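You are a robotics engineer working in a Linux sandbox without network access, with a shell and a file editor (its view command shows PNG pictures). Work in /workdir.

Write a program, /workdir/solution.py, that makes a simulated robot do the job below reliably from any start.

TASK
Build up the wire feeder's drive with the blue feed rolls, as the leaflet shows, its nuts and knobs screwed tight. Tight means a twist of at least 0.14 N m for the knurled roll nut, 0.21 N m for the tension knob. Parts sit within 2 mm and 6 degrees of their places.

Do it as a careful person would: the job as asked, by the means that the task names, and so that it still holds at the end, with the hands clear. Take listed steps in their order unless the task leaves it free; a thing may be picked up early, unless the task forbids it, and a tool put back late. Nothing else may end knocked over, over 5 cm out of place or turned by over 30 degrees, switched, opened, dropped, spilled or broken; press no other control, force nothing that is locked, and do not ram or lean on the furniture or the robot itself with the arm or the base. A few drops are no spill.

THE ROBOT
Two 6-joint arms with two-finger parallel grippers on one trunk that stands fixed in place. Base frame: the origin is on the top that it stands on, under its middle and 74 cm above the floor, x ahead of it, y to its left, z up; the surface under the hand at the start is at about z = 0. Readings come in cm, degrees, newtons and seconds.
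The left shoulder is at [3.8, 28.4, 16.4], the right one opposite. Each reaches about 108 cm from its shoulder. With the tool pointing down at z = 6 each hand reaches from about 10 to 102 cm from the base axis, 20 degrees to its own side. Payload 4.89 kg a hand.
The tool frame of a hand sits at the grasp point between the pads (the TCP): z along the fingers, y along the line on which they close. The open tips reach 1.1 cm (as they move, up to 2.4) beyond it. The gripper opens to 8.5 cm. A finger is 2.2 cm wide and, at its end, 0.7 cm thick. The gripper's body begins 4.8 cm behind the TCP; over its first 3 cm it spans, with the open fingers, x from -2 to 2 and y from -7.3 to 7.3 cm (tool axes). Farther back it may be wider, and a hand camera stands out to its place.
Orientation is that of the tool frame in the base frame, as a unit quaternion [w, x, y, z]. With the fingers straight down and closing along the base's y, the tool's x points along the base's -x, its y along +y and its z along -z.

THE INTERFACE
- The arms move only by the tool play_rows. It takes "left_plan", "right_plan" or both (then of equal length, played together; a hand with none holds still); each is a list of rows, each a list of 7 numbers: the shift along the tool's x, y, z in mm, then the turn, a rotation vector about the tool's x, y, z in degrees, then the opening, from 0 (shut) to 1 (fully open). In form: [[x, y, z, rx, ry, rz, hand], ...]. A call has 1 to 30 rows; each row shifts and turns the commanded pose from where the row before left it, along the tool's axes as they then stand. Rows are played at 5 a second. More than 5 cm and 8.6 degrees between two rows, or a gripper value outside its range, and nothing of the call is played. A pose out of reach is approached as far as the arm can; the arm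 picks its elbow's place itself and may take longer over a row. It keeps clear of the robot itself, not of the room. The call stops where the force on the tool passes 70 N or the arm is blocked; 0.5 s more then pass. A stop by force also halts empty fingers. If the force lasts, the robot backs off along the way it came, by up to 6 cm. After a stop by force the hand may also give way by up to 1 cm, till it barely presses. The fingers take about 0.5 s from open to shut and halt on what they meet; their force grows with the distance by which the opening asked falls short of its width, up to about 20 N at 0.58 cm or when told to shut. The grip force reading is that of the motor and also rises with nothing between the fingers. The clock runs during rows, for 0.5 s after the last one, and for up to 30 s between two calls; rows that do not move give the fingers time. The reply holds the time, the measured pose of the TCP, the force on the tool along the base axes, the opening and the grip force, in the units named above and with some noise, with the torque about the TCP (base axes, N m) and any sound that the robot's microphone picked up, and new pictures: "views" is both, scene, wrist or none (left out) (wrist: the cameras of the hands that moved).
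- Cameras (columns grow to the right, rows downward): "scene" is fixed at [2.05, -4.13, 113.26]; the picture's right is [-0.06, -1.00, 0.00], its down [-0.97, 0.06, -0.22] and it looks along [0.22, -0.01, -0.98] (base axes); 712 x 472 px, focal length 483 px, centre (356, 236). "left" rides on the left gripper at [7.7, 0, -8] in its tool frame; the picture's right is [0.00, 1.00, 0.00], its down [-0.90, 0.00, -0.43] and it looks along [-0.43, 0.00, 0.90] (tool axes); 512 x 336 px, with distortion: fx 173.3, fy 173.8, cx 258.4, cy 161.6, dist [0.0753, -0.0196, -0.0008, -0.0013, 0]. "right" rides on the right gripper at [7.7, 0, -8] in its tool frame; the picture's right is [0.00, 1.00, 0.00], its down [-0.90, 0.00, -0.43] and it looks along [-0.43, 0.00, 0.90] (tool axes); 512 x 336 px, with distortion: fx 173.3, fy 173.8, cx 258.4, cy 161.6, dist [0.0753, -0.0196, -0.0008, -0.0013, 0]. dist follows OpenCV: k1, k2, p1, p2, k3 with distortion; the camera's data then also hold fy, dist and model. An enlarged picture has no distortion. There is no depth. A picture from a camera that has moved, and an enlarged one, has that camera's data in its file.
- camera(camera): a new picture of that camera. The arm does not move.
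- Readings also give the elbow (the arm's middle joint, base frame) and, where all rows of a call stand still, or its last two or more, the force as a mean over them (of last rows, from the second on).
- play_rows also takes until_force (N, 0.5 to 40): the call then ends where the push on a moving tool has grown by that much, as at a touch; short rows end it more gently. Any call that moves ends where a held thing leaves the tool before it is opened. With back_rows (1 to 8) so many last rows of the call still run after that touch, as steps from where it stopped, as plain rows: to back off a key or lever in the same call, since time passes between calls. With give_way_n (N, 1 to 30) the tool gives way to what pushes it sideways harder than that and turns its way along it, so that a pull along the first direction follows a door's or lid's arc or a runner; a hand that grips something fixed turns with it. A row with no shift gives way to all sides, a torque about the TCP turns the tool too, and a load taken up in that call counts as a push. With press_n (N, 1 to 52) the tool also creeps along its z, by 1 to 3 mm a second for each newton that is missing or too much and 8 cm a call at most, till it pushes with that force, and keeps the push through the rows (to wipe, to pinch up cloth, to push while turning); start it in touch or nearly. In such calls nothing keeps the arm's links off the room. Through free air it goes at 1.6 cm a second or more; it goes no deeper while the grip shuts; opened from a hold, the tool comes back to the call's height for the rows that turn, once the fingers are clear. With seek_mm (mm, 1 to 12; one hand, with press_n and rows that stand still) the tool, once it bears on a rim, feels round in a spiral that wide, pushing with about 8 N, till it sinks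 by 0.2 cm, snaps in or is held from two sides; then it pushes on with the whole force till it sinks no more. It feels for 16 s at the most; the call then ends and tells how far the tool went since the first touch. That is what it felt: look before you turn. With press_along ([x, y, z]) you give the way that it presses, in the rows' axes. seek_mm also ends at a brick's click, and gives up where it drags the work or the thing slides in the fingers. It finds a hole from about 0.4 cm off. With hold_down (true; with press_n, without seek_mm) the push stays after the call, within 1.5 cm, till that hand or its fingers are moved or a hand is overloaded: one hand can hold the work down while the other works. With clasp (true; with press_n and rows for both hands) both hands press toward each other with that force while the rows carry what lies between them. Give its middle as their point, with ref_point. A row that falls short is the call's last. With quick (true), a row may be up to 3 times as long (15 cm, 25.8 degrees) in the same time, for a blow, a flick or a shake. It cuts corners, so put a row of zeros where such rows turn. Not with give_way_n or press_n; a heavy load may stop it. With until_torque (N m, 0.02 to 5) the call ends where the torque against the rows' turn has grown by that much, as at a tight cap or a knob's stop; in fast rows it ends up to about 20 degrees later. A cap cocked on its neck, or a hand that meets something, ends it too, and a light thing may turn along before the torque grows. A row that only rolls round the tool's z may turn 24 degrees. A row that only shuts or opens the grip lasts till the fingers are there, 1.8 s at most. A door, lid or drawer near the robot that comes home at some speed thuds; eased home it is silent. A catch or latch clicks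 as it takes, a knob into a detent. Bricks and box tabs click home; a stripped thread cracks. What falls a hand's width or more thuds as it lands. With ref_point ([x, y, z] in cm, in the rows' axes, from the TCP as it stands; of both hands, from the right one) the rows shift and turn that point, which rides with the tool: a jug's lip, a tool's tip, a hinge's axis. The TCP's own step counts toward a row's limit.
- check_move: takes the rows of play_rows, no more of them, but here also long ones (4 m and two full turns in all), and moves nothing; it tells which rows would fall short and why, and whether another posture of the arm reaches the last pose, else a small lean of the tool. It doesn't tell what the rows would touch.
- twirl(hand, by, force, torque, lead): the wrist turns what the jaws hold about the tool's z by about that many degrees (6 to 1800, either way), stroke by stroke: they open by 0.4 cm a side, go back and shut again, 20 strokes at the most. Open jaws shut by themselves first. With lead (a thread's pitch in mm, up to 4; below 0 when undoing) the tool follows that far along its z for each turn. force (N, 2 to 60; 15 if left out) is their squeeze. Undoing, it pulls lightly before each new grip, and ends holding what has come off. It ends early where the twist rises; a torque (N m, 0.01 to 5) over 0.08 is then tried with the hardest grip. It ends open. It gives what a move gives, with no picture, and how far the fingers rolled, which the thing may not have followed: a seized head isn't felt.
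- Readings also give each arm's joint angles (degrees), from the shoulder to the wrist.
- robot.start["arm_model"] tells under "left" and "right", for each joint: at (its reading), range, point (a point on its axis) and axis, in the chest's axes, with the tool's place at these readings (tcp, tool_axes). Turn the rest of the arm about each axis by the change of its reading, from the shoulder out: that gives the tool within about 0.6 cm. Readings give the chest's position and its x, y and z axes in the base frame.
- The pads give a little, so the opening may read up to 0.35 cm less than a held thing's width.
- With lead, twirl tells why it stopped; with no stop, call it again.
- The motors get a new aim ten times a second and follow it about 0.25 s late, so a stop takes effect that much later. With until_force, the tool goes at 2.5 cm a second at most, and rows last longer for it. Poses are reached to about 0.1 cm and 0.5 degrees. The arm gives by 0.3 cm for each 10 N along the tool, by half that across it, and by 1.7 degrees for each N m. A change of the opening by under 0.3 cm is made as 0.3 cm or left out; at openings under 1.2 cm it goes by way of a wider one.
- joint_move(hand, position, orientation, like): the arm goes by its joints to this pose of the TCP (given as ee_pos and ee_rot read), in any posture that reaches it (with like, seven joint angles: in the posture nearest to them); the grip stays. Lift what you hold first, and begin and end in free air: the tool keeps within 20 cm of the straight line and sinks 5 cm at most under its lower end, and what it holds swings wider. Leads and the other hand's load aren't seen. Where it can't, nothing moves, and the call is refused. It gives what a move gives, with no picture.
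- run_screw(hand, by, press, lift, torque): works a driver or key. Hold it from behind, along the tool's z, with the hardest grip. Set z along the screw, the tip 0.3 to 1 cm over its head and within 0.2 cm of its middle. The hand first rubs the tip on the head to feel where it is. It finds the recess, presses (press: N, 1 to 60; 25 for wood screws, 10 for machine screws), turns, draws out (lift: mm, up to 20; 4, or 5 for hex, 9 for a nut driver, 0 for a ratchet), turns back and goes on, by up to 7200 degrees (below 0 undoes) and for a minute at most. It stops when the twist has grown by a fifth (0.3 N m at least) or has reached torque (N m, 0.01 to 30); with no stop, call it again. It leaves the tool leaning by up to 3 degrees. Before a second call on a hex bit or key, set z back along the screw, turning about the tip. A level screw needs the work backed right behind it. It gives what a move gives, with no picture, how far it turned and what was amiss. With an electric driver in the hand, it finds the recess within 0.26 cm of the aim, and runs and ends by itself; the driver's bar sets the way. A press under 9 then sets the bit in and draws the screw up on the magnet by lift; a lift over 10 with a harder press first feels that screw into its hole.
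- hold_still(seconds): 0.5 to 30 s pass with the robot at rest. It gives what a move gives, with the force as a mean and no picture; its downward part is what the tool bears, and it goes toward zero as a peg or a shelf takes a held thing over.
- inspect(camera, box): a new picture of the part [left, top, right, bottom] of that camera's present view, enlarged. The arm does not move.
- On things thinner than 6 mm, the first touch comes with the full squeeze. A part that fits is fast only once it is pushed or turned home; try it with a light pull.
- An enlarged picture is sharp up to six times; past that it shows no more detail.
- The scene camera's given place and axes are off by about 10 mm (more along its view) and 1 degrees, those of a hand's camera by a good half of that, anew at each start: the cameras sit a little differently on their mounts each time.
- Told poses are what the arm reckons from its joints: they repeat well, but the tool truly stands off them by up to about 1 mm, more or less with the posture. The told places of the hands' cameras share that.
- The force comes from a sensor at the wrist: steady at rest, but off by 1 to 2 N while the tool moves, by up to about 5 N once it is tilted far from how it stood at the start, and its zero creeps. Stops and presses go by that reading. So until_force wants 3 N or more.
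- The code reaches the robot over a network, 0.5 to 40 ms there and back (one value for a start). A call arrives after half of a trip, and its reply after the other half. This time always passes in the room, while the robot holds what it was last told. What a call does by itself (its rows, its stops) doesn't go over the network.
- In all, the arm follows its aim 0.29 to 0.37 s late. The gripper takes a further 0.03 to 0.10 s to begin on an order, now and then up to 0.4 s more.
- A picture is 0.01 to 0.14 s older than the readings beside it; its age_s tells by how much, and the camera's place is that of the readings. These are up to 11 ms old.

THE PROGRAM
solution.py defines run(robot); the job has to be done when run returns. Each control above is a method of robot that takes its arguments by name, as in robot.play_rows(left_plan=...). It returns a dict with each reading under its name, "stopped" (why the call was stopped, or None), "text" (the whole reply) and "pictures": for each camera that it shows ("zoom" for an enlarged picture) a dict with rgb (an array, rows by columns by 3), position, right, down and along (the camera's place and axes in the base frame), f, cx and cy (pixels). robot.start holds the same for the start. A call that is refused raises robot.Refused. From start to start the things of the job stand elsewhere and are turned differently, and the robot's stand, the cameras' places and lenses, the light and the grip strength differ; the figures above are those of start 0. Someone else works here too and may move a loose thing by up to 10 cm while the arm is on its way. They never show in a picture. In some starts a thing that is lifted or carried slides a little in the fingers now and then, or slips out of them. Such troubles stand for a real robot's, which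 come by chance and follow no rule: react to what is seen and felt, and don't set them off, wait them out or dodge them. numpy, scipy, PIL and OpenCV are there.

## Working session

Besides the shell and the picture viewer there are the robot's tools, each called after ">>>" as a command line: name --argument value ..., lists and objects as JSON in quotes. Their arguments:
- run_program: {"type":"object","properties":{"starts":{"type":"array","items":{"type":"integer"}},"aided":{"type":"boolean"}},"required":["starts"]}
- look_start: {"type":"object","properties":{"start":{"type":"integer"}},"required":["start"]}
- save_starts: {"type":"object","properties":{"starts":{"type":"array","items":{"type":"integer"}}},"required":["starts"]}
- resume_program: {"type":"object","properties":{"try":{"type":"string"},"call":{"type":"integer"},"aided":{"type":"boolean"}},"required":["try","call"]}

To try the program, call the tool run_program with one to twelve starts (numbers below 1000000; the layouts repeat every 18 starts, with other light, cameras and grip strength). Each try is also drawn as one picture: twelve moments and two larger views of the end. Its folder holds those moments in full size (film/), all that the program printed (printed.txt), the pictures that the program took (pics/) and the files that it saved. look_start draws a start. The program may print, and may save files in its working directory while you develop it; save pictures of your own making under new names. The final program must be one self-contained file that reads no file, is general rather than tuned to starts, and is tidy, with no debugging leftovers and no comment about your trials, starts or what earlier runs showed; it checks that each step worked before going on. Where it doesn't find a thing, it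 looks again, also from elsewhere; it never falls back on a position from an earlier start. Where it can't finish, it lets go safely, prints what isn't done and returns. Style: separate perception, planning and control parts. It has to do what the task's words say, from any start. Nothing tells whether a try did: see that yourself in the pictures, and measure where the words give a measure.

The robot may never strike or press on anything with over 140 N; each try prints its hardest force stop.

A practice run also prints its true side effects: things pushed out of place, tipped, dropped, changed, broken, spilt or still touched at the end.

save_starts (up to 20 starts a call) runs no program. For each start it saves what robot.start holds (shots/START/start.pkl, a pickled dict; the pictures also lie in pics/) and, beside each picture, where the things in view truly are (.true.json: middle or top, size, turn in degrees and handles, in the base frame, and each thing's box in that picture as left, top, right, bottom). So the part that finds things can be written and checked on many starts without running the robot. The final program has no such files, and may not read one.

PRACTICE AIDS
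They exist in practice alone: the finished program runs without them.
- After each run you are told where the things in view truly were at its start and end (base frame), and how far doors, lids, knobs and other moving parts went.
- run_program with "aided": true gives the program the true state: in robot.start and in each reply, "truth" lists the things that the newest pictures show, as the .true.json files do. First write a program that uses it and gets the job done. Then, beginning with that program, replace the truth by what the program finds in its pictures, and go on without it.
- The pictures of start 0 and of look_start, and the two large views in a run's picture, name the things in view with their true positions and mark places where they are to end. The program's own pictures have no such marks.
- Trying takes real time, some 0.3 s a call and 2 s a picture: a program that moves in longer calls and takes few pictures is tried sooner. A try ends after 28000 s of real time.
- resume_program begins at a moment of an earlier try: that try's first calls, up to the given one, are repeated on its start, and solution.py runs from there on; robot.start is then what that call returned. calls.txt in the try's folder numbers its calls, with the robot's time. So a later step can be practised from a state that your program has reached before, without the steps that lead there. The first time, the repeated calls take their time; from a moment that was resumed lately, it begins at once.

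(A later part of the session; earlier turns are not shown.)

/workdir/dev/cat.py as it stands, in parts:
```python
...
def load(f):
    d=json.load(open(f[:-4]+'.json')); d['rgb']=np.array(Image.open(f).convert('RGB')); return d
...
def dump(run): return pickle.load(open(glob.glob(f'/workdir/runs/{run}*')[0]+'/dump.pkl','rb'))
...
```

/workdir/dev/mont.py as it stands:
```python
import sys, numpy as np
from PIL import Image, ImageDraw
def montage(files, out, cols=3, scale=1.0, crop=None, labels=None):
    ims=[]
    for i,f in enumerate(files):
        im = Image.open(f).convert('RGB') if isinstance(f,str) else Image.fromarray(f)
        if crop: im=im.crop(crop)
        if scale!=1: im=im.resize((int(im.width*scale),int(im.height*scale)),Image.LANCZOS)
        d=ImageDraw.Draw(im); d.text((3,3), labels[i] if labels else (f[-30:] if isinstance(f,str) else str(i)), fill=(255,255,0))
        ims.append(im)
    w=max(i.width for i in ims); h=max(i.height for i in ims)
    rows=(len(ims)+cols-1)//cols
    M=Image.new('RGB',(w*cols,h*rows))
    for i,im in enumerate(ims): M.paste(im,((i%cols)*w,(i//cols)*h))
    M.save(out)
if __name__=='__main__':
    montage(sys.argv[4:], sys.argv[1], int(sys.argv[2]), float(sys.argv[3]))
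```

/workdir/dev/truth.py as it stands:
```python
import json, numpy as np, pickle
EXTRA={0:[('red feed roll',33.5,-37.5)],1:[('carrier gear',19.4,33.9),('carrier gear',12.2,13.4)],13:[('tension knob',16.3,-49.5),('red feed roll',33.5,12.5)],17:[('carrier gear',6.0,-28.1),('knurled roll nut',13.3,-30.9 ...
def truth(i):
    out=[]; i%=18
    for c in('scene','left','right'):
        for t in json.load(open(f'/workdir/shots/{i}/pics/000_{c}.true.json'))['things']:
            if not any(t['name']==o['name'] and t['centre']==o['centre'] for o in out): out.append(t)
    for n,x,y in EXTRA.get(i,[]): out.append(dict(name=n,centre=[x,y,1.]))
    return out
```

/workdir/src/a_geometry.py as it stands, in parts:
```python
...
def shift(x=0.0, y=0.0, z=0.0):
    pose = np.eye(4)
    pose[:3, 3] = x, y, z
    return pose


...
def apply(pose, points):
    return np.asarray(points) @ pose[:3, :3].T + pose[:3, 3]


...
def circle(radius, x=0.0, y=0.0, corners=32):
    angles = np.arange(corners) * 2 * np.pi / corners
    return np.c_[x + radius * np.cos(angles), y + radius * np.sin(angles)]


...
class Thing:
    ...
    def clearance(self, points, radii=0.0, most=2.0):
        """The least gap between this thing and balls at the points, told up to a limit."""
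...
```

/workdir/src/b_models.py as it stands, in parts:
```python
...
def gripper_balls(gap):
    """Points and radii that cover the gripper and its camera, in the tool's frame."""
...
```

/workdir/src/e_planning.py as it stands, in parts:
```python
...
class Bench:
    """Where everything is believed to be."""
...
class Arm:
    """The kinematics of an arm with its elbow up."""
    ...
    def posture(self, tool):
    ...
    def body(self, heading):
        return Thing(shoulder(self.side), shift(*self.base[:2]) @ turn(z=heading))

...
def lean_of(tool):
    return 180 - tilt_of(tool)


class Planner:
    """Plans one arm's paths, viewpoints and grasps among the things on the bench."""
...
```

```bash
cd /workdir && cat > dev/t9.py <<'E'
from cat import *
P=pickle.load(open('../runs/026_start8/probe.pkl','rb'))
b=Bench(); arms=[Arm(np.array([6,s*42,16.39])) for s in (-1,1)]; pl=[Planner(a,b) for a in arms]; arm=arms[0]
import collections
print(collections.Counter((p[0],p[2]) for p in P))
rows=[]
for what,pose,why,short,d in P:
    if why and 'meet' not in why: continue
    if why: pose=shift(*(d*short))@pose
    po=arm.posture(pose); pts,rad=gripper_balls(4.0); W=apply(pose,pts)
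    T={'mast':b.mast,'other':b.parked[1],'own':arm.body(po.heading)}[what]
    c=[T.clearance(W[:-10],0,15),T.clearance(W[-10:-7],rad[-10:-7],15),T.clearance(W[-7:-3],rad[-7:-3],15),T.clearance(W[-3:-1],rad[-3:-1],15),T.clearance(W[-1:],rad[-1:],15)]
    c+=[T.clearance(po.links[s],6.3,15) if what!='own' else 15 for s in (slice(0,9),slice(9,13),slice(13,16))]
    rows.append((what,why,short,pose,np.array(c)))
N='fingers palm flange camera back fore offs wrist'.split()
for what in ('mast','other','own'):
  for why in set(r[1] for r in rows if r[0]==what):
    R=[r for r in rows if r[0]==what and r[1]==why]; C=np.array([r[4] for r in R])
    print(what,why,len(R),'min clearance pct',np.percentile(C.min(1),[0,10,50,90,100]))
    for i,n in enumerate(N):
        s=C[C.argmin(1)==i,i]
        print('    ',n,len(s),np.percentile(s,[0,25,50,75,100]) if len(s) else '', 'overall low',np.percentile(C[:,i],[1,5]))
pickle.dump(rows,open('/tmp/rows.pkl','wb'))
E
cd dev; python3 t9.py
```

```text
Counter({('own', "the arm would meet the robot's body"): 239, ('other', 'the arm would meet the other arm'): 221, ('mast', None): 172, ('mast', "the arm would meet the robot's body"): 108, ('own', None): 95, ('other', "the arm would meet the robot's body"): 56, ('other', None): 9})
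mast None 172 min clearance pct [-9.27 -6.96 -2.99 -0.68 15.  ]
     fingers 78 [-3.27 -2.32 -1.72 -1.08 15.  ] overall low [-4.05 -3.85]
     palm 0  overall low [-3.4  -3.21]
     flange 0  overall low [-2.92 -2.89]
     camera 9 [-5.76 -4.62 -3.91 -3.84 -0.68] overall low [-4.8  -3.95]
     back 10 [-5.71 -4.58 -3.05 -2.63 -1.27] overall low [-5.69 -4.23]
     fore 0  overall low [4.99 6.22]
     offs 19 [-9.27 -5.21 -4.42 -3.29  5.71] overall low [-7.7  -5.43]
     wrist 56 [-8.79 -6.82 -5.02 -4.96 -0.96] overall low [-8.77 -7.82]
mast the arm would meet the robot's body 108 min clearance pct [-8.24 -6.54 -3.   -1.19  0.77]
     fingers 49 [-2.94 -2.32 -1.95 -1.21  0.77] overall low [-3.26 -2.86]
     palm 1 [-1.91 -1.91 -1.91 -1.91 -1.91] overall low [-2.8 -2.8]
     flange 0  overall low [-2.43 -2.33]
     camera 17 [-5.49 -5.2  -4.77 -4.07 -1.4 ] overall low [-5.47 -5.06]
     back 0  overall low [-5.02 -3.09]
     fore 0  overall low [5.49 6.91]
     offs 8 [-8.13 -7.15 -5.83 -3.53 -2.9 ] overall low [-7.71 -5.93]
     wrist 33 [-8.24 -6.38 -5.35 -4.23 -3.42] overall low [-8.13 -7.07]
other None 9 min clearance pct [ 0.55  0.97  4.03 12.61 13.59]
     fingers 7 [ 1.07  3.27  7.38 11.57 13.59] overall low [1.19 1.65]
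     palm 0  overall low [5.18 5.31]
     flange 0  overall low [5.05 5.17]
     camera 2 [0.55 1.26 1.97 2.68 3.39] overall low [0.77 1.66]
     back 0  overall low [9.69 9.95]
     fore 0  overall low [15. 15.]
     offs 0  overall low [12.77 13.55]
     wrist 0  overall low [11.81 12.12]
other the arm would meet the robot's body 56 min clearance pct [0.15 0.87 2.38 3.36 3.88]
     fingers 46 [0.15 1.94 2.59 3.09 3.88] overall low [0.15 0.58]
     palm 0  overall low [1.91 2.62]
     flange 0  overall low [2.22 3.04]
     camera 6 [0.72 1.29 2.32 2.53 2.98] overall low [0.82 1.88]
     back 4 [0.74 1.1  1.29 1.52 1.98] overall low [1.   1.82]
     fore 0  overall low [15. 15.]
     offs 0  overall low [8.2  8.64]
     wrist 0  overall low [4.19 6.25]
other the arm would meet the other arm 221 min clearance pct [-1.1  -0.15  1.09  7.97 12.5 ]
     fingers 133 [-0.73  0.44  1.43  1.9  12.5 ] overall low [-0.53  0.03]
     palm 3 [0.78 0.89 1.   1.71 2.41] overall low [0.78 1.21]
     flange 4 [1.08 1.12 1.75 2.37 2.4 ] overall low [1.23 1.62]
     camera 47 [-1.1   0.25  0.61  1.11 10.11] overall low [-0.7   0.19]
     back 34 [-0.77  0.07  0.6   1.2  12.23] overall low [-0.46  0.18]
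     fore 0  overall low [15. 15.]
     offs 0  overall low [6.55 8.25]
     wrist 0  overall low [3.42 3.88]
own None 95 min clearance pct [-1.05 -0.05  1.96  5.14  8.42]
     fingers 71 [-0.96  0.56  2.    3.26  6.96] overall low [-0.73 -0.17]
     palm 0  overall low [2.98 3.19]
     flange 0  overall low [4.19 4.75]
     camera 21 [-1.05  0.91  1.62  2.68  5.04] overall low [-0.18  0.69]
     back 3 [5.21 5.79 6.37 7.4  8.42] overall low [2.27 4.13]
     fore 0  overall low [15. 15.]
     offs 0  overall low [15. 15.]
     wrist 0  overall low [15. 15.]
own the arm would meet the robot's body 239 min clearance pct [-1.57 -0.57  0.85  2.81  4.05]
     fingers 200 [-1.57  0.06  0.96  1.8   4.05] overall low [-1.22 -0.77]
     palm 0  overall low [2.65 3.08]
     flange 0  overall low [4.1  4.94]
     camera 39 [-1.5   0.08  0.6   1.04  2.6 ] overall low [-1.06  0.16]
     back 0  overall low [2.66 4.02]
     fore 0  overall low [15. 15.]
     offs 0  overall low [15. 15.]
     wrist 0  overall low [15. 15.]
```

```bash
cd /workdir && cat > dev/t10.py <<'E'
from cat import *
rows=pickle.load(open('/tmp/rows.pkl','rb')); arm=Arm(np.array([6,-42,16.39]))
im=np.full((3*420,3*520,3),255,np.uint8)
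for col,(what,c) in enumerate((('mast',(0,0)),('other',(6,42)),('own',(6,-42)))):
  for band,(z0,z1) in enumerate(((-5,6),(6,14),(14,60))):
    for r in rows:
        if r[0]!=what: continue
        pose=r[3]; pts,rad=gripper_balls(4.0); W=apply(pose,pts); po=arm.posture(pose)
        if what!='own': W=np.vstack([W,po.links]); rad=np.r_[rad,np.full(16,5.0)]
        m=(W[:,2]>=z0)&(W[:,2]<z1)
        for w,q in zip(W[m],rad[m]):
            u=(int(col*520+260-(w[1]-c[1])*10),int(band*420+280-(w[0]-c[0])*10))
            if abs(w[1]-c[1])<22 and -12<w[0]-c[0]<24: cv2.circle(im,u,int(q*10),(180,180,180),-1)
    o=(col*520+260,band*420+280)
    for k in (5,10,15): cv2.circle(im,o,k*10,(0,0,255),1)
cv2.imwrite('../out/a.png',im)
for r in rows:
    if r[1] and r[4].min()>4.2: print(r[0],r[1][-10:],r[2],r[3][:3,3],'lean %.0f'%lean_of(r[3]),r[3][:3,2],r[4].min().round(1))
E
cd dev; python3 t10.py | head -30; grep -E "take|held" ../runs/025_start8/log.txt | tail -3 | cut -c1-200; grep -m2 "left hand would" ../runs/025_start8/log.txt | cut -c1-220
```

```text
other  other arm 1.3 [23.51 31.73 24.  ] lean 0 [ 0. -0. -1.] 9.0
other  other arm 0.7 [28.16 37.1  24.  ] lean 0 [-0.  0. -1.] 12.0
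other  other arm 1.0 [22.72 31.02 24.  ] lean 0 [ 0. -0. -1.] 9.3
other  other arm 1.0 [25.3  33.72 24.  ] lean 0 [ 0. -0. -1.] 9.5
other  other arm 1.2 [23.35 31.66 24.  ] lean 0 [-0.  0. -1.] 12.2
other  other arm 0.4 [23.88 32.18 24.  ] lean 0 [-0.  0. -1.] 10.2
other  other arm 0.5 [13.59 30.84 24.  ] lean 0 [-0.  0. -1.] 4.8
other  other arm 0.8 [24.73 32.96 24.  ] lean 0 [-0. -0. -1.] 9.7
other  other arm 1.0 [16.55 32.8  24.  ] lean 15 [-0.26 -0.   -0.97] 4.4
other  other arm 0.9 [20.51 29.89 24.  ] lean 0 [ 0.  0. -1.] 7.7
other  other arm 0.5 [19.78 29.66 24.  ] lean 0 [ 0.  0. -1.] 7.3
other  other arm 1.2 [13.19 30.93 24.  ] lean 0 [ 0. -0. -1.] 5.2
other  other arm 0.9 [12.97 31.15 24.  ] lean 0 [ 0. -0. -1.] 4.4
other  other arm 1.0 [28.53 37.35 24.  ] lean 0 [ 0. -0. -1.] 10.1
other  other arm 1.1 [28.67 37.55 24.  ] lean 0 [ 0.  0. -1.] 10.8
other  other arm 1.0 [25.37 33.89 24.  ] lean 0 [-0. -0. -1.] 9.7
other  other arm 0.5 [24.2  32.57 24.  ] lean 0 [ 0.  0. -1.] 9.3
other  other arm 0.8 [18.61 29.44 24.  ] lean 0 [-0.  0. -1.] 9.0
other  other arm 1.1 [25.64 34.28 24.  ] lean 0 [ 0. -0. -1.] 9.3
other  other arm 0.4 [29.02 37.82 24.  ] lean 0 [ 0.  0. -1.] 11.3
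other  other arm 1.1 [21.06 36.31 24.  ] lean 15 [-0.25 -0.05 -0.97] 6.6
other  other arm 0.7 [24.63 32.97 24.  ] lean 0 [-0.  0. -1.] 12.5
other  other arm 1.1 [23.05 31.35 24.  ] lean 0 [-0. -0. -1.] 9.4
other  other arm 0.7 [24.74 33.22 24.  ] lean 0 [-0.  0. -1.] 9.6
other  other arm 1.0 [22.88 31.27 24.  ] lean 0 [-0.  0. -1.] 10.8
other  other arm 0.5 [14.64 30.35 24.  ] lean 0 [-0.  0. -1.] 6.2
other  other arm 1.3 [15.46 29.98 24.  ] lean 0 [ 0. -0. -1.] 7.2
other  other arm 1.1 [25.92 35.04 24.  ] lean 0 [ 0. -0. -1.] 9.6
other  other arm 0.8 [27.04 36.3  24.  ] lean 0 [-0. -0. -1.] 10.2
other  other arm 1.3 [28.9  37.69 24.  ] lean 0 [ 0.  0. -1.] 10.9
[c178 t152 cpu30] MISHAP NoWay no way to take it [13.58 26.1  13.02] gap 8.53
[c197 t192 cpu34] take drive pinion at [ 7.65 29.39  1.19] tilt 0 yaw 40.1 | true d[-0.15 -0.11 -0.01] tilt 0 yaw -142.0 lean 30 site 0 cost 21
[c206 t207 cpu34]   held gap 1.88 F 43.8 hold-nominal [ 0.    0.01  0.03  0.17  0.18 -0.27]
[c207 t207 cpu34]   check: left hand would fall short: row 1 (row 1: the arm would meet the robot's body; short by 3.5 cm and 0.0 degrees; another posture of the arm reaches the last pose)
[c208 t207 cpu34]   check: left hand would fall short: row 1 (row 1: the arm would meet the robot's body; short by 3.5 cm and 0.0 degrees; another posture of the arm reaches the last pose)
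```

```bash
cd /workdir && wc -l src/*.py dev/*.py
```

```text
   257 src/a_geometry.py
   206 src/b_models.py
   234 src/c_perception.py
   270 src/d_finding.py
   364 src/e_planning.py
   311 src/f_control.py
   402 src/g_job.py
    38 dev/ba1.py
    45 dev/ba2.py
     4 dev/build.py
    33 dev/cat.py
    32 dev/cls.py
    37 dev/dim.py
    22 dev/dim2.py
    12 dev/e1.py
    26 dev/e2.py
    39 dev/e3.py
    23 dev/e4.py
    22 dev/e5.py
    11 dev/e6.py
    14 dev/e7.py
     5 dev/ed.py
    99 dev/hooks.py
    55 dev/lib0.py
    79 dev/lib1.py
    60 dev/lib2.py
    17 dev/mont.py
    29 dev/probe.py
    41 dev/pv.py
    16 dev/t1.py
    18 dev/t10.py
     9 dev/t2.py
     6 dev/t2b.py
     9 dev/t3.py
     8 dev/t4.py
    15 dev/t5.py
    10 dev/t6.py
     3 dev/t7.py
     8 dev/t8.py
    23 dev/t9.py
     9 dev/truth.py
  2921 total
```

```bash
cd /workdir && cat src/a_geometry.py src/b_models.py
```

```text
"""Builds up the wire feeder's drive with the blue feed rolls, in the order of its leaflet.

Lengths are in cm, angles in degrees, forces in N, torques in N m. A pose is a 4 x 4 matrix.
The sections are: geometry, models, perception, planning, control, and the job itself.
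"""
import contextlib
import functools
import itertools
import math
from dataclasses import dataclass, field

import cv2
import numpy as np
from scipy.optimize import least_squares
from scipy.spatial.transform import Rotation

# ======================================================================================
# Geometry
# ======================================================================================

UP = np.array([0.0, 0.0, 1.0])


def unit(vector):
    return vector / np.linalg.norm(vector, axis=-1, keepdims=True)


def wrap(angle, period=360.0):
    return (angle + period / 2) % period - period / 2


def shift(x=0.0, y=0.0, z=0.0):
    pose = np.eye(4)
    pose[:3, 3] = x, y, z
    return pose


def turn(x=0.0, y=0.0, z=0.0):
    """The pose that turns by a rotation vector."""
    pose = np.eye(4)
    pose[:3, :3] = cv2.Rodrigues(np.radians([float(x), float(y), float(z)]))[0]
    return pose


def twist(steps):
    """The pose for three shifts and a rotation vector."""
    return shift(*steps[:3]) @ turn(*steps[3:])


def untwist(pose):
    return np.r_[pose[:3, 3], Rotation.from_matrix(pose[:3, :3]).as_rotvec(degrees=True)]


def inverse(pose):
    back = np.eye(4)
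    back[:3, :3] = pose[:3, :3].T
    back[:3, 3] = -pose[:3, 3] @ pose[:3, :3]
    return back


def apply(pose, points):
    return np.asarray(points) @ pose[:3, :3].T + pose[:3, 3]


def placed(pose, position):
    """The same orientation at another position."""
    return shift(*(position - pose[:3, 3])) @ pose


def raised(pose, height):
    return shift(z=height) @ pose


def yaw_of(pose):
    return math.degrees(math.atan2(-pose[0, 1], pose[1, 1]))


def tilt_of(pose):
    """The angle between a pose's z axis and straight up."""
    return math.degrees(math.acos(np.clip(pose[2, 2], -1, 1)))


def hanging(x, y, z, yaw=0.0):
    """The pose of a tool that points straight down."""
    return shift(x, y, z) @ turn(z=yaw) @ turn(y=180)


def span(a, b):
    """The distance between two points as seen from above."""
    return math.hypot(a[0] - b[0], a[1] - b[1])


def grid(*axes):
    return np.stack(np.meshgrid(*axes, indexing="ij"), -1).reshape(-1, len(axes))


def around(reach, step):
    count = round(reach / step)
    return np.arange(-count, count + 1) * step


def circle(radius, x=0.0, y=0.0, corners=32):
    angles = np.arange(corners) * 2 * np.pi / corners
    return np.c_[x + radius * np.cos(angles), y + radius * np.sin(angles)]


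def rectangle(x0, x1, y0, y1):
    return np.array([[x0, y0], [x1, y0], [x1, y1], [x0, y1]], float)


def level(outline, z):
    return np.c_[outline, np.full(len(outline), float(z))]


def loop(corners):
    """The segments of a closed line."""
    return np.stack([corners, np.roll(corners, -1, 0)], 1)


def sample(segments, pitch):
    """Points along segments, and the direction at each."""
    points, directions = [], []
    for start, end in segments:
        count = max(1, round(np.linalg.norm(end - start) / pitch))
        points.append(start + np.outer((np.arange(count) + 0.5) / count, end - start))
        directions.append(np.tile(unit(end - start), (count, 1)))
    return np.vstack(points), np.vstack(directions)


class Prism:
    """A convex outline, drawn counter-clockwise, raised from one height to another."""

    def __init__(self, outline, low, high, drawn=True):
        self.outline, self.low, self.high, self.drawn = np.array(outline, float), low, high, drawn
        self.corners = np.vstack([level(self.outline, low), level(self.outline, high)])
        self.middle = self.corners.mean(0)
        self.size = np.linalg.norm(self.corners - self.middle, axis=1).max()
        self.round = len(self.outline) > 8
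        sides = self.outline[:: max(1, len(self.outline) // 16)]
        outward = unit(np.roll(sides, -1, 0) - sides) @ [[0, -1], [1, 0]]
        self.normals = np.vstack([level(outward, 0), UP, -UP])
        self.offsets = np.r_[np.sum(outward * sides, 1), high, -low]

    def distance(self, points):
        """A lower bound for the distance from the surface; negative inside."""
        gaps = points @ self.normals.T - self.offsets
        side, end = gaps[:, :-2].max(1), gaps[:, -2:].max(1)
        return np.where((side > 0) & (end > 0), np.hypot(side, end), np.maximum(side, end))

    def hides(self, points, eye):
        """Whether the line from each point to the eye passes through the prism."""
        room = self.offsets - 0.025 - points @ self.normals.T
        rate = (eye - points) @ self.normals.T + 1e-9
        crossing = room / rate
        enters = np.where(rate < 0, crossing, 0).max(1)
        return enters < np.where(rate > 0, crossing, 1).min(1)

    def sides(self, eye):
        """The two lines along which a round prism turns away from the eye."""
        across = np.cross(UP, eye - self.middle)[:2] + 1e-9
        radius = np.linalg.norm(self.outline[0] - self.middle[:2])
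        feet = self.middle[:2] + np.outer([-radius, radius], unit(across))
        return np.stack([level(feet, self.low), level(feet, self.high)], 1)


def disc(radius, low, high, x=0.0, y=0.0, drawn=True):
    return Prism(circle(radius, x, y, 32 if radius > 0.6 else 16), low, high, drawn)


def box(x0, x1, y0, y1, low, high, drawn=True):
    return Prism(rectangle(x0, x1, y0, y1), low, high, drawn)


class Solid:
    """A body made of prisms. Marks are further lines that show on it; bulk is what it fills
    beyond its prisms, as between teeth."""

    def __init__(self, prisms, marks=(), bulk=(), pitch=0.2):
        self.prisms, self.body, self.pitch = prisms, prisms + list(bulk), pitch
        corners = np.vstack([prism.corners for prism in self.body])
        self.middle = (corners.min(0) + corners.max(0)) / 2
        self.size = np.linalg.norm(corners - self.middle, axis=1).max()
        self.corners = corners
        lines = [sample(mark, pitch) for mark in marks]
        lines += [line for prism in prisms if prism.drawn for line in self._creases(prism)]
        self.points = np.vstack([np.zeros((0, 3))] + [line[0] for line in lines])
        self.directions = np.vstack([np.zeros((0, 3))] + [line[1] for line in lines])

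    def _creases(self, prism):
        """The edges of a prism, without the stretches where it merges with another."""
        top, bottom = level(prism.outline, prism.high), level(prism.outline, prism.low)
        edges = [(loop(top), -0.05), (loop(bottom), 0.05)]
        if not prism.round:
            edges.append((np.stack([bottom, top], 1), 0.0))
        for segments, inward in edges:
            points, directions = sample(segments, self.pitch)
            free = np.ones(len(points), bool)
            for other in self.prisms:
                if other is not prism:
                    free &= other.distance(points + inward * UP) > -0.01
            yield points[free], directions[free]

    def edges(self, eye):
        """The edge points, with their directions, that show from an eye in the body's frame."""
        lines = [(self.points, self.directions)]
        lines += [sample(p.sides(eye), self.pitch) for p in self.prisms if p.round and p.drawn]
        points, directions = (np.vstack(half) for half in zip(*lines))
        shown = ~self.hides(points, eye)
        return points[shown], directions[shown]

    def hides(self, points, eye):
        hidden = np.zeros(len(points), bool)
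        for prism in self.prisms:
            hidden |= prism.hides(points, eye)
        return hidden

    def skin(self, pitch):
        """Points spread over the surface."""
        points = [self.corners]
        for prism in self.body:
            rim = np.vstack([prism.outline[:: 1 + prism.round],
                             sample(loop(prism.outline), pitch)[0][:: 1 + 99 * prism.round]])
            count = 2 + int((prism.high - prism.low) / pitch)
            points += [level(rim, z) for z in np.linspace(prism.low, prism.high, count)]
            for share in np.arange(0, 1, pitch / np.ptp(prism.outline, axis=0).min() * 2):
                inner = prism.middle[:2] + share * (rim - prism.middle[:2])
                points += [level(inner, prism.low), level(inner, prism.high)]
        points = np.vstack(points)
        return points[np.unique(np.round(points / pitch * 2), axis=0, return_index=True)[1]]


@dataclass(eq=False)
class Thing:
    """A solid at a pose in the base frame."""
    solid: Solid
    pose: np.ndarray
    kind: object = None

    @property
    def middle(self):
        return apply(self.pose, self.solid.middle)

    def hides(self, points, eye):
        back = inverse(self.pose)
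        return self.solid.hides(apply(back, points), apply(back, eye))

    def clearance(self, points, radii=0.0, most=2.0):
        """The least gap between this thing and balls at the points, told up to a limit."""
        points, radii = apply(inverse(self.pose), points), np.broadcast_to(radii, len(points))
        near = np.linalg.norm(points - self.solid.middle, axis=1) - radii < self.solid.size + most
        if near.any():
            points, radii = points[near], radii[near]
            for prism in self.solid.body:
                near = np.linalg.norm(points - prism.middle, axis=1) - radii < prism.size + most
                if near.any():
                    most = min(most, (prism.distance(points[near]) - radii[near]).min())
        return most


# ======================================================================================
# Models: the parts, the feeder's base, the leaflet and the gripper
# ======================================================================================

def ring(radius, z, x=0.0, y=0.0):
    return loop(level(circle(radius, x, y, 32 if radius > 0.6 else 16 if radius > 0.25 else 10), z))


def teeth(count, root, tip, low, high):
    flanks = np.array([[[root + 0.06, -0.11, low + 0.15], [tip, -0.02, low + 0.15]],
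                       [[root + 0.06, 0.11, low + 0.15], [tip, 0.02, low + 0.15]],
                       [[root + 0.06, -0.08, high - 0.08], [tip, -0.01, high - 0.08]],
                       [[root + 0.06, 0.08, high - 0.08], [tip, 0.01, high - 0.08]]])
    return np.vstack([apply(turn(z=360 / count * i), flanks) for i in range(count)])


def lobes(z):
    angles = np.radians(np.arange(0, 360, 7.5))
    radii = 1.435 + 0.165 * np.cos(6 * angles)
    return loop(level(np.c_[radii * np.cos(angles), radii * np.sin(angles)], z))


def hexagon(radius, z, x=0.0, yaw=0.0):
    return loop(apply(shift(x) @ turn(z=yaw), level(circle(radius, corners=6), z)))


@dataclass
class Site:
    """Where a part can be gripped: the point between the pads, the way they close (in the part's
    frame), the part's width there, and how far the fingertips reach past that point."""
    point: tuple
    closing: list
    width: float
    depth: float


def radial(step, first=0):
    return [turn(z=angle)[:3, 1] for angle in range(first, 360, step)]


def both_ways(*axis):
    return [np.array(axis, float), -np.array(axis, float)]


@dataclass
class Thread:
    """A part that is screwed on: its pitch, its way down, how high over its seat the fingertips
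    are kept, and the torques that it needs and gets."""
    pitch: float
    travel: float
    tips: float
    needed: float
    aimed: float


@dataclass(eq=False)
class Kind:
    """A sort of part. Its frame sits in the middle of its foot, z up as it is fitted."""
    name: str
    colour: str
    solid: Solid
    period: float                       # turn after which it looks the same; 0 if round
    sites: list = field(default_factory=list)        # the first `fitting` ones serve to fit it
    rests: list = field(default_factory=list)        # the ways it can lie other than upright
    leeway: float = 0.0                 # tilt from which it falls back onto its foot
    fitting: int = 1
    reversible: bool = False
    thread: Thread = None
    weight: float = 1.0                 # evens out the scores of parts whose edges show faintly

    def __post_init__(self):
        self.skin = self.solid.skin(0.4)
        self.height = self.solid.corners[:, 2].max()
        self.round = self.period <= 60

    def resting(self, orientation, x, y, floor=0.0):
        """The pose with the middle over (x, y) and the lowest point on a floor."""
        lowest = apply(orientation, self.solid.corners - self.solid.middle)[:, 2].min()
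        return shift(x, y, floor - lowest) @ orientation @ shift(*-self.solid.middle)


ROLL = Solid([disc(1.95, 0.08, 1.32)],
             [ring(radius, z) for radius in (1.258, 1.846) for z in (0, 1.4)],
             [disc(1.85, 0, 1.4)])

PINION = Kind(
    "drive pinion", "pale",
    Solid([disc(1.55, 0, 0.8), disc(1.0, 0.8, 2.37)],
          [hexagon(0.6, 2.4, yaw=30), hexagon(0.68, 0, yaw=30), teeth(18, 1.55, 2.0, 0, 0.8)],
          [disc(2.0, 0, 0.8)]),
    60, [Site((0, 0, 1.7), radial(60, 30), 2.0, 0.7), Site((0, 0, 1.7), radial(15), 2.2, 0.7),
         Site((0, 0, 0.4), radial(20), 4.0, 0.6)],
    [turn(y=122), turn(y=180)], 35, weight=1.3)

GEAR = Kind(
    "carrier gear", "pale",
    Solid([disc(2.13, 0, 0.8), disc(1.48, 0.8, 1.2), disc(1.14, 1.2, 2.62)],
          [ring(0.52, 2.62), ring(0.6, 0), teeth(24, 2.13, 2.6, 0, 0.8)], [disc(2.6, 0, 0.8)]),
    15, [Site((0, 0, 2.0), radial(15), 2.28, 0.62), Site((0, 0, 0.4), radial(15), 5.2, 0.6)],
    [turn(y=129), turn(y=180)], 35, weight=1.5)

GUIDE = Kind(
    "brass wire guide", "yellow",
    Solid([box(-1, 1, -0.6, 0.6, 0, 4)],
          [ring(0.26, z, x) for x in (-0.5, 0.5) for z in (0, 4)]
          + [apply(shift(x, 0, 1.9) @ turn(y=90), ring(0.12, 0)) for x in (-1, 1)], pitch=0.12),
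    180, [Site((0, 0, 2.9), both_ways(0, 1, 0), 1.2, 1.1), Site((0, 0, 2), both_ways(0, 1, 0), 1.2, 0.7),
          Site((0, 0, 2), both_ways(1, 0, 0), 2.0, 0.5)],
    [turn(x=90), turn(y=90), turn(x=180)], weight=0.9)

BLUE_ROLL = Kind("blue feed roll", "blue", ROLL, 0, [Site((0, 0, 0.7), radial(15), 3.9, 0.48)],
                 [turn(y=90)], 35, reversible=True)

RED_ROLL = Kind("red feed roll", "red", ROLL, 0, reversible=True)

NUT = Kind(
    "knurled roll nut", "dark",
    Solid([disc(1.29, 0.03, 1.55), disc(1.09, 1.55, 1.7)], [ring(0.37, 0)], pitch=0.15),
    0, [Site((0, 0, 0.85), radial(15), 2.6, 0.58)], [turn(y=90), turn(y=180)], 20,
    thread=Thread(0.11, 0.66, 0.8, 0.14, 0.2))

ARM = Kind(
    "pressure arm", "yellow",
    Solid([box(-3.1, 3.1, -1, 1, 0, 3), box(-0.68, 0.68, -3.45, -0.9, 0, 1.15),
           Prism([[-0.8, -3.45], [0.8, -3.45], [1.216, -0.9], [-1.216, -0.9]], 2.68, 3),
           disc(1.57, 1.25, 2.6, 0, -2.85)],
          [ring(0.45, z, x) for x in (-2.2, 2.2) for z in (0, 3)] + [ring(0.4, 3.02, 0, -2.85)],
          pitch=0.25),
    360, [Site((x, 0, 1.8), both_ways(0, 1, 0), 2.0, 1.0) for x in (-2.8, 2.8)]
    + [Site((0, 0, 1.5), both_ways(1, 0, 0), 6.2, 0.8), Site((0, 0, 1.5), both_ways(0, 0, 1), 3.0, 0.8)],
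    [turn(x=-90), turn(y=90), turn(y=-90), turn(x=180)], 5, fitting=2, weight=0.8)

KNOB = Kind(
    "tension knob", "red",
    Solid([disc(0.88, 0, 1.22), disc(1.27, 1.22, 2.45, drawn=False)],
          [lobes(1.26), lobes(2.41), ring(0.4, 2.47), ring(0.42, 0)], [disc(1.43, 1.22, 2.47)]),
    60, [Site((0, 0, 1.85), radial(60), 2.87, 0.95), Site((0, 0, 1.85), radial(30), 3.2, 0.6),
         Site((0, 0, 0.6), radial(30), 1.76, 0.4)],
    [turn(y=110), turn(y=180)], 8, thread=Thread(0.125, 0.74, 1.15, 0.21, 0.29))

KINDS = [PINION, GEAR, GUIDE, BLUE_ROLL, RED_ROLL, NUT, ARM, KNOB]

# The base's frame lies on the bench, midway between the gear posts; the arms' pins are towards +x.
DECK = 5.0
DECK_OUTLINE = rectangle(-5.35, 8.3, -9.5, 9.5)
SHAFT, POSTS, DOWELS = (-2.466, 0.0), [(0.0, 3.4), (0.0, -3.4)], [(2.0, 0.5), (2.0, -0.5)]
PIVOTS, STUDS = [(6.5, 1.2), (6.5, -1.2)], [(6.5, 5.6), (6.5, -5.6)]
PIN_TIPS = np.array([(*SHAFT, 7.6, 0.28)] + [(*at, 8.45, 0.2) for at in POSTS]
                    + [(*at, 6.11, 0.1) for at in DOWELS] + [(*at, 8.52, 0.2) for at in PIVOTS]
                    + [(*at, 8.82, 0.25) for at in STUDS])
BASE = Solid([box(-5.7, 8.7, -11.2, 11.2, 0, 0.8), box(-4.6, 7.6, -8.6, 8.6, 0, 4.5),
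              Prism(DECK_OUTLINE, 4.4, DECK), disc(0.55, DECK, 7.6, *SHAFT)]
             + [disc(0.5, DECK, 7.7, *at) for at in POSTS] + [disc(0.3, 7.7, 8.45, *at) for at in POSTS]
             + [disc(0.24, DECK, 6.11, *at) for at in DOWELS]
             + [disc(0.4, DECK, 8.52, *at) for at in PIVOTS]
             + [disc(0.4, DECK, 8.82, *at) for at in STUDS]
             + [box(1.2, 2.8, y - 0.8, y + 0.8, DECK, 7.7) for y in (-8.5, 8.5)]
             + [box(1.6, 2.4, y - 1.8, y + 1.8, 6.5, 7.3) for y in (-8, 8)])
SHAFT_END = Solid([], [hexagon(0.3, 7.6), hexagon(0.55, 7.15)],
                  [disc(0.55, DECK, 7.6)], pitch=0.06)

# The leaflet is a tent; its frame lies under the ridge, which runs along y.
TENT_DEPTH, TENT_WIDTH, TENT_HEIGHT = 9.65, 21.0, 26.5
TENT = Solid([Prism([[-TENT_DEPTH, 0], [TENT_DEPTH, 0], [0, TENT_HEIGHT]], -TENT_WIDTH, TENT_WIDTH)],
             pitch=5)
TENT_UPRIGHT = turn(x=90)

MAST = Solid([disc(4.7, 0, 100), box(0, 7.8, -2.8, 2.8, 8.5, 13.5)], pitch=5)
WALL = Solid([box(0, 20, -90, 90, 0, 100, drawn=False)])
FULL_GAP = 8.52


@functools.lru_cache(maxsize=None)
def shoulder(side):
    """An arm's column and shoulder, with x along the arm's heading."""
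    return Solid([disc(7.6, 0, 3), disc(6.4, 0, 23), box(-6.4, 6.4, *sorted((0, -21 * side)), 10, 23)],
                 pitch=5)


def fingertip(gap):
    """How far the fingertips reach past the TCP at an opening."""
    return 1.1 + 5.715 * (math.sqrt(1 - (gap / 11.43 - 0.0854) ** 2) - 0.7536)


@functools.lru_cache(maxsize=None)
def fingers(gap):
    """Pads, links and knuckles in the tool's frame."""
    tip, half = fingertip(gap), gap / 2
    layers = [(1.1, 0.0, 0.7, 3.75, 0.0), (0.7, 0.6, 1.3, 4.0, 0.65), (1.4, 0.1, 2.0, 5.0, 3.75),
              (1.9, 0.1, 3.1, 9.0, 5.0)]
    return Solid([box(-x, x, *sorted((side * (half + inner), side * (half + outer))),
                      tip - far, tip - near, drawn=False)
                  for x, inner, outer, far, near in layers for side in (-1, 1)])


@functools.lru_cache(maxsize=None)
def gripper_balls(gap):
    """Points and radii that cover the gripper and its camera, in the tool's frame."""
    prisms = fingers(gap).prisms
    skin = np.vstack([Solid(prisms[:4]).skin(0.5), Solid(prisms[4:]).skin(1.5)])
    balls = [(0, y, -7, 2.3) for y in (-2.5, 0, 2.5)] + [(0, 0, z, 4.2) for z in (-11, -14, -17, -20)]
    balls += [(7.9, 0, -8.8, 2.5), (5.2, 0, -10.5, 1.8), (-4.8, 0, -10.5, 2.3)]
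    balls = np.vstack([level(skin, 0), balls])
    return balls[:, :3], balls[:, 3]
```

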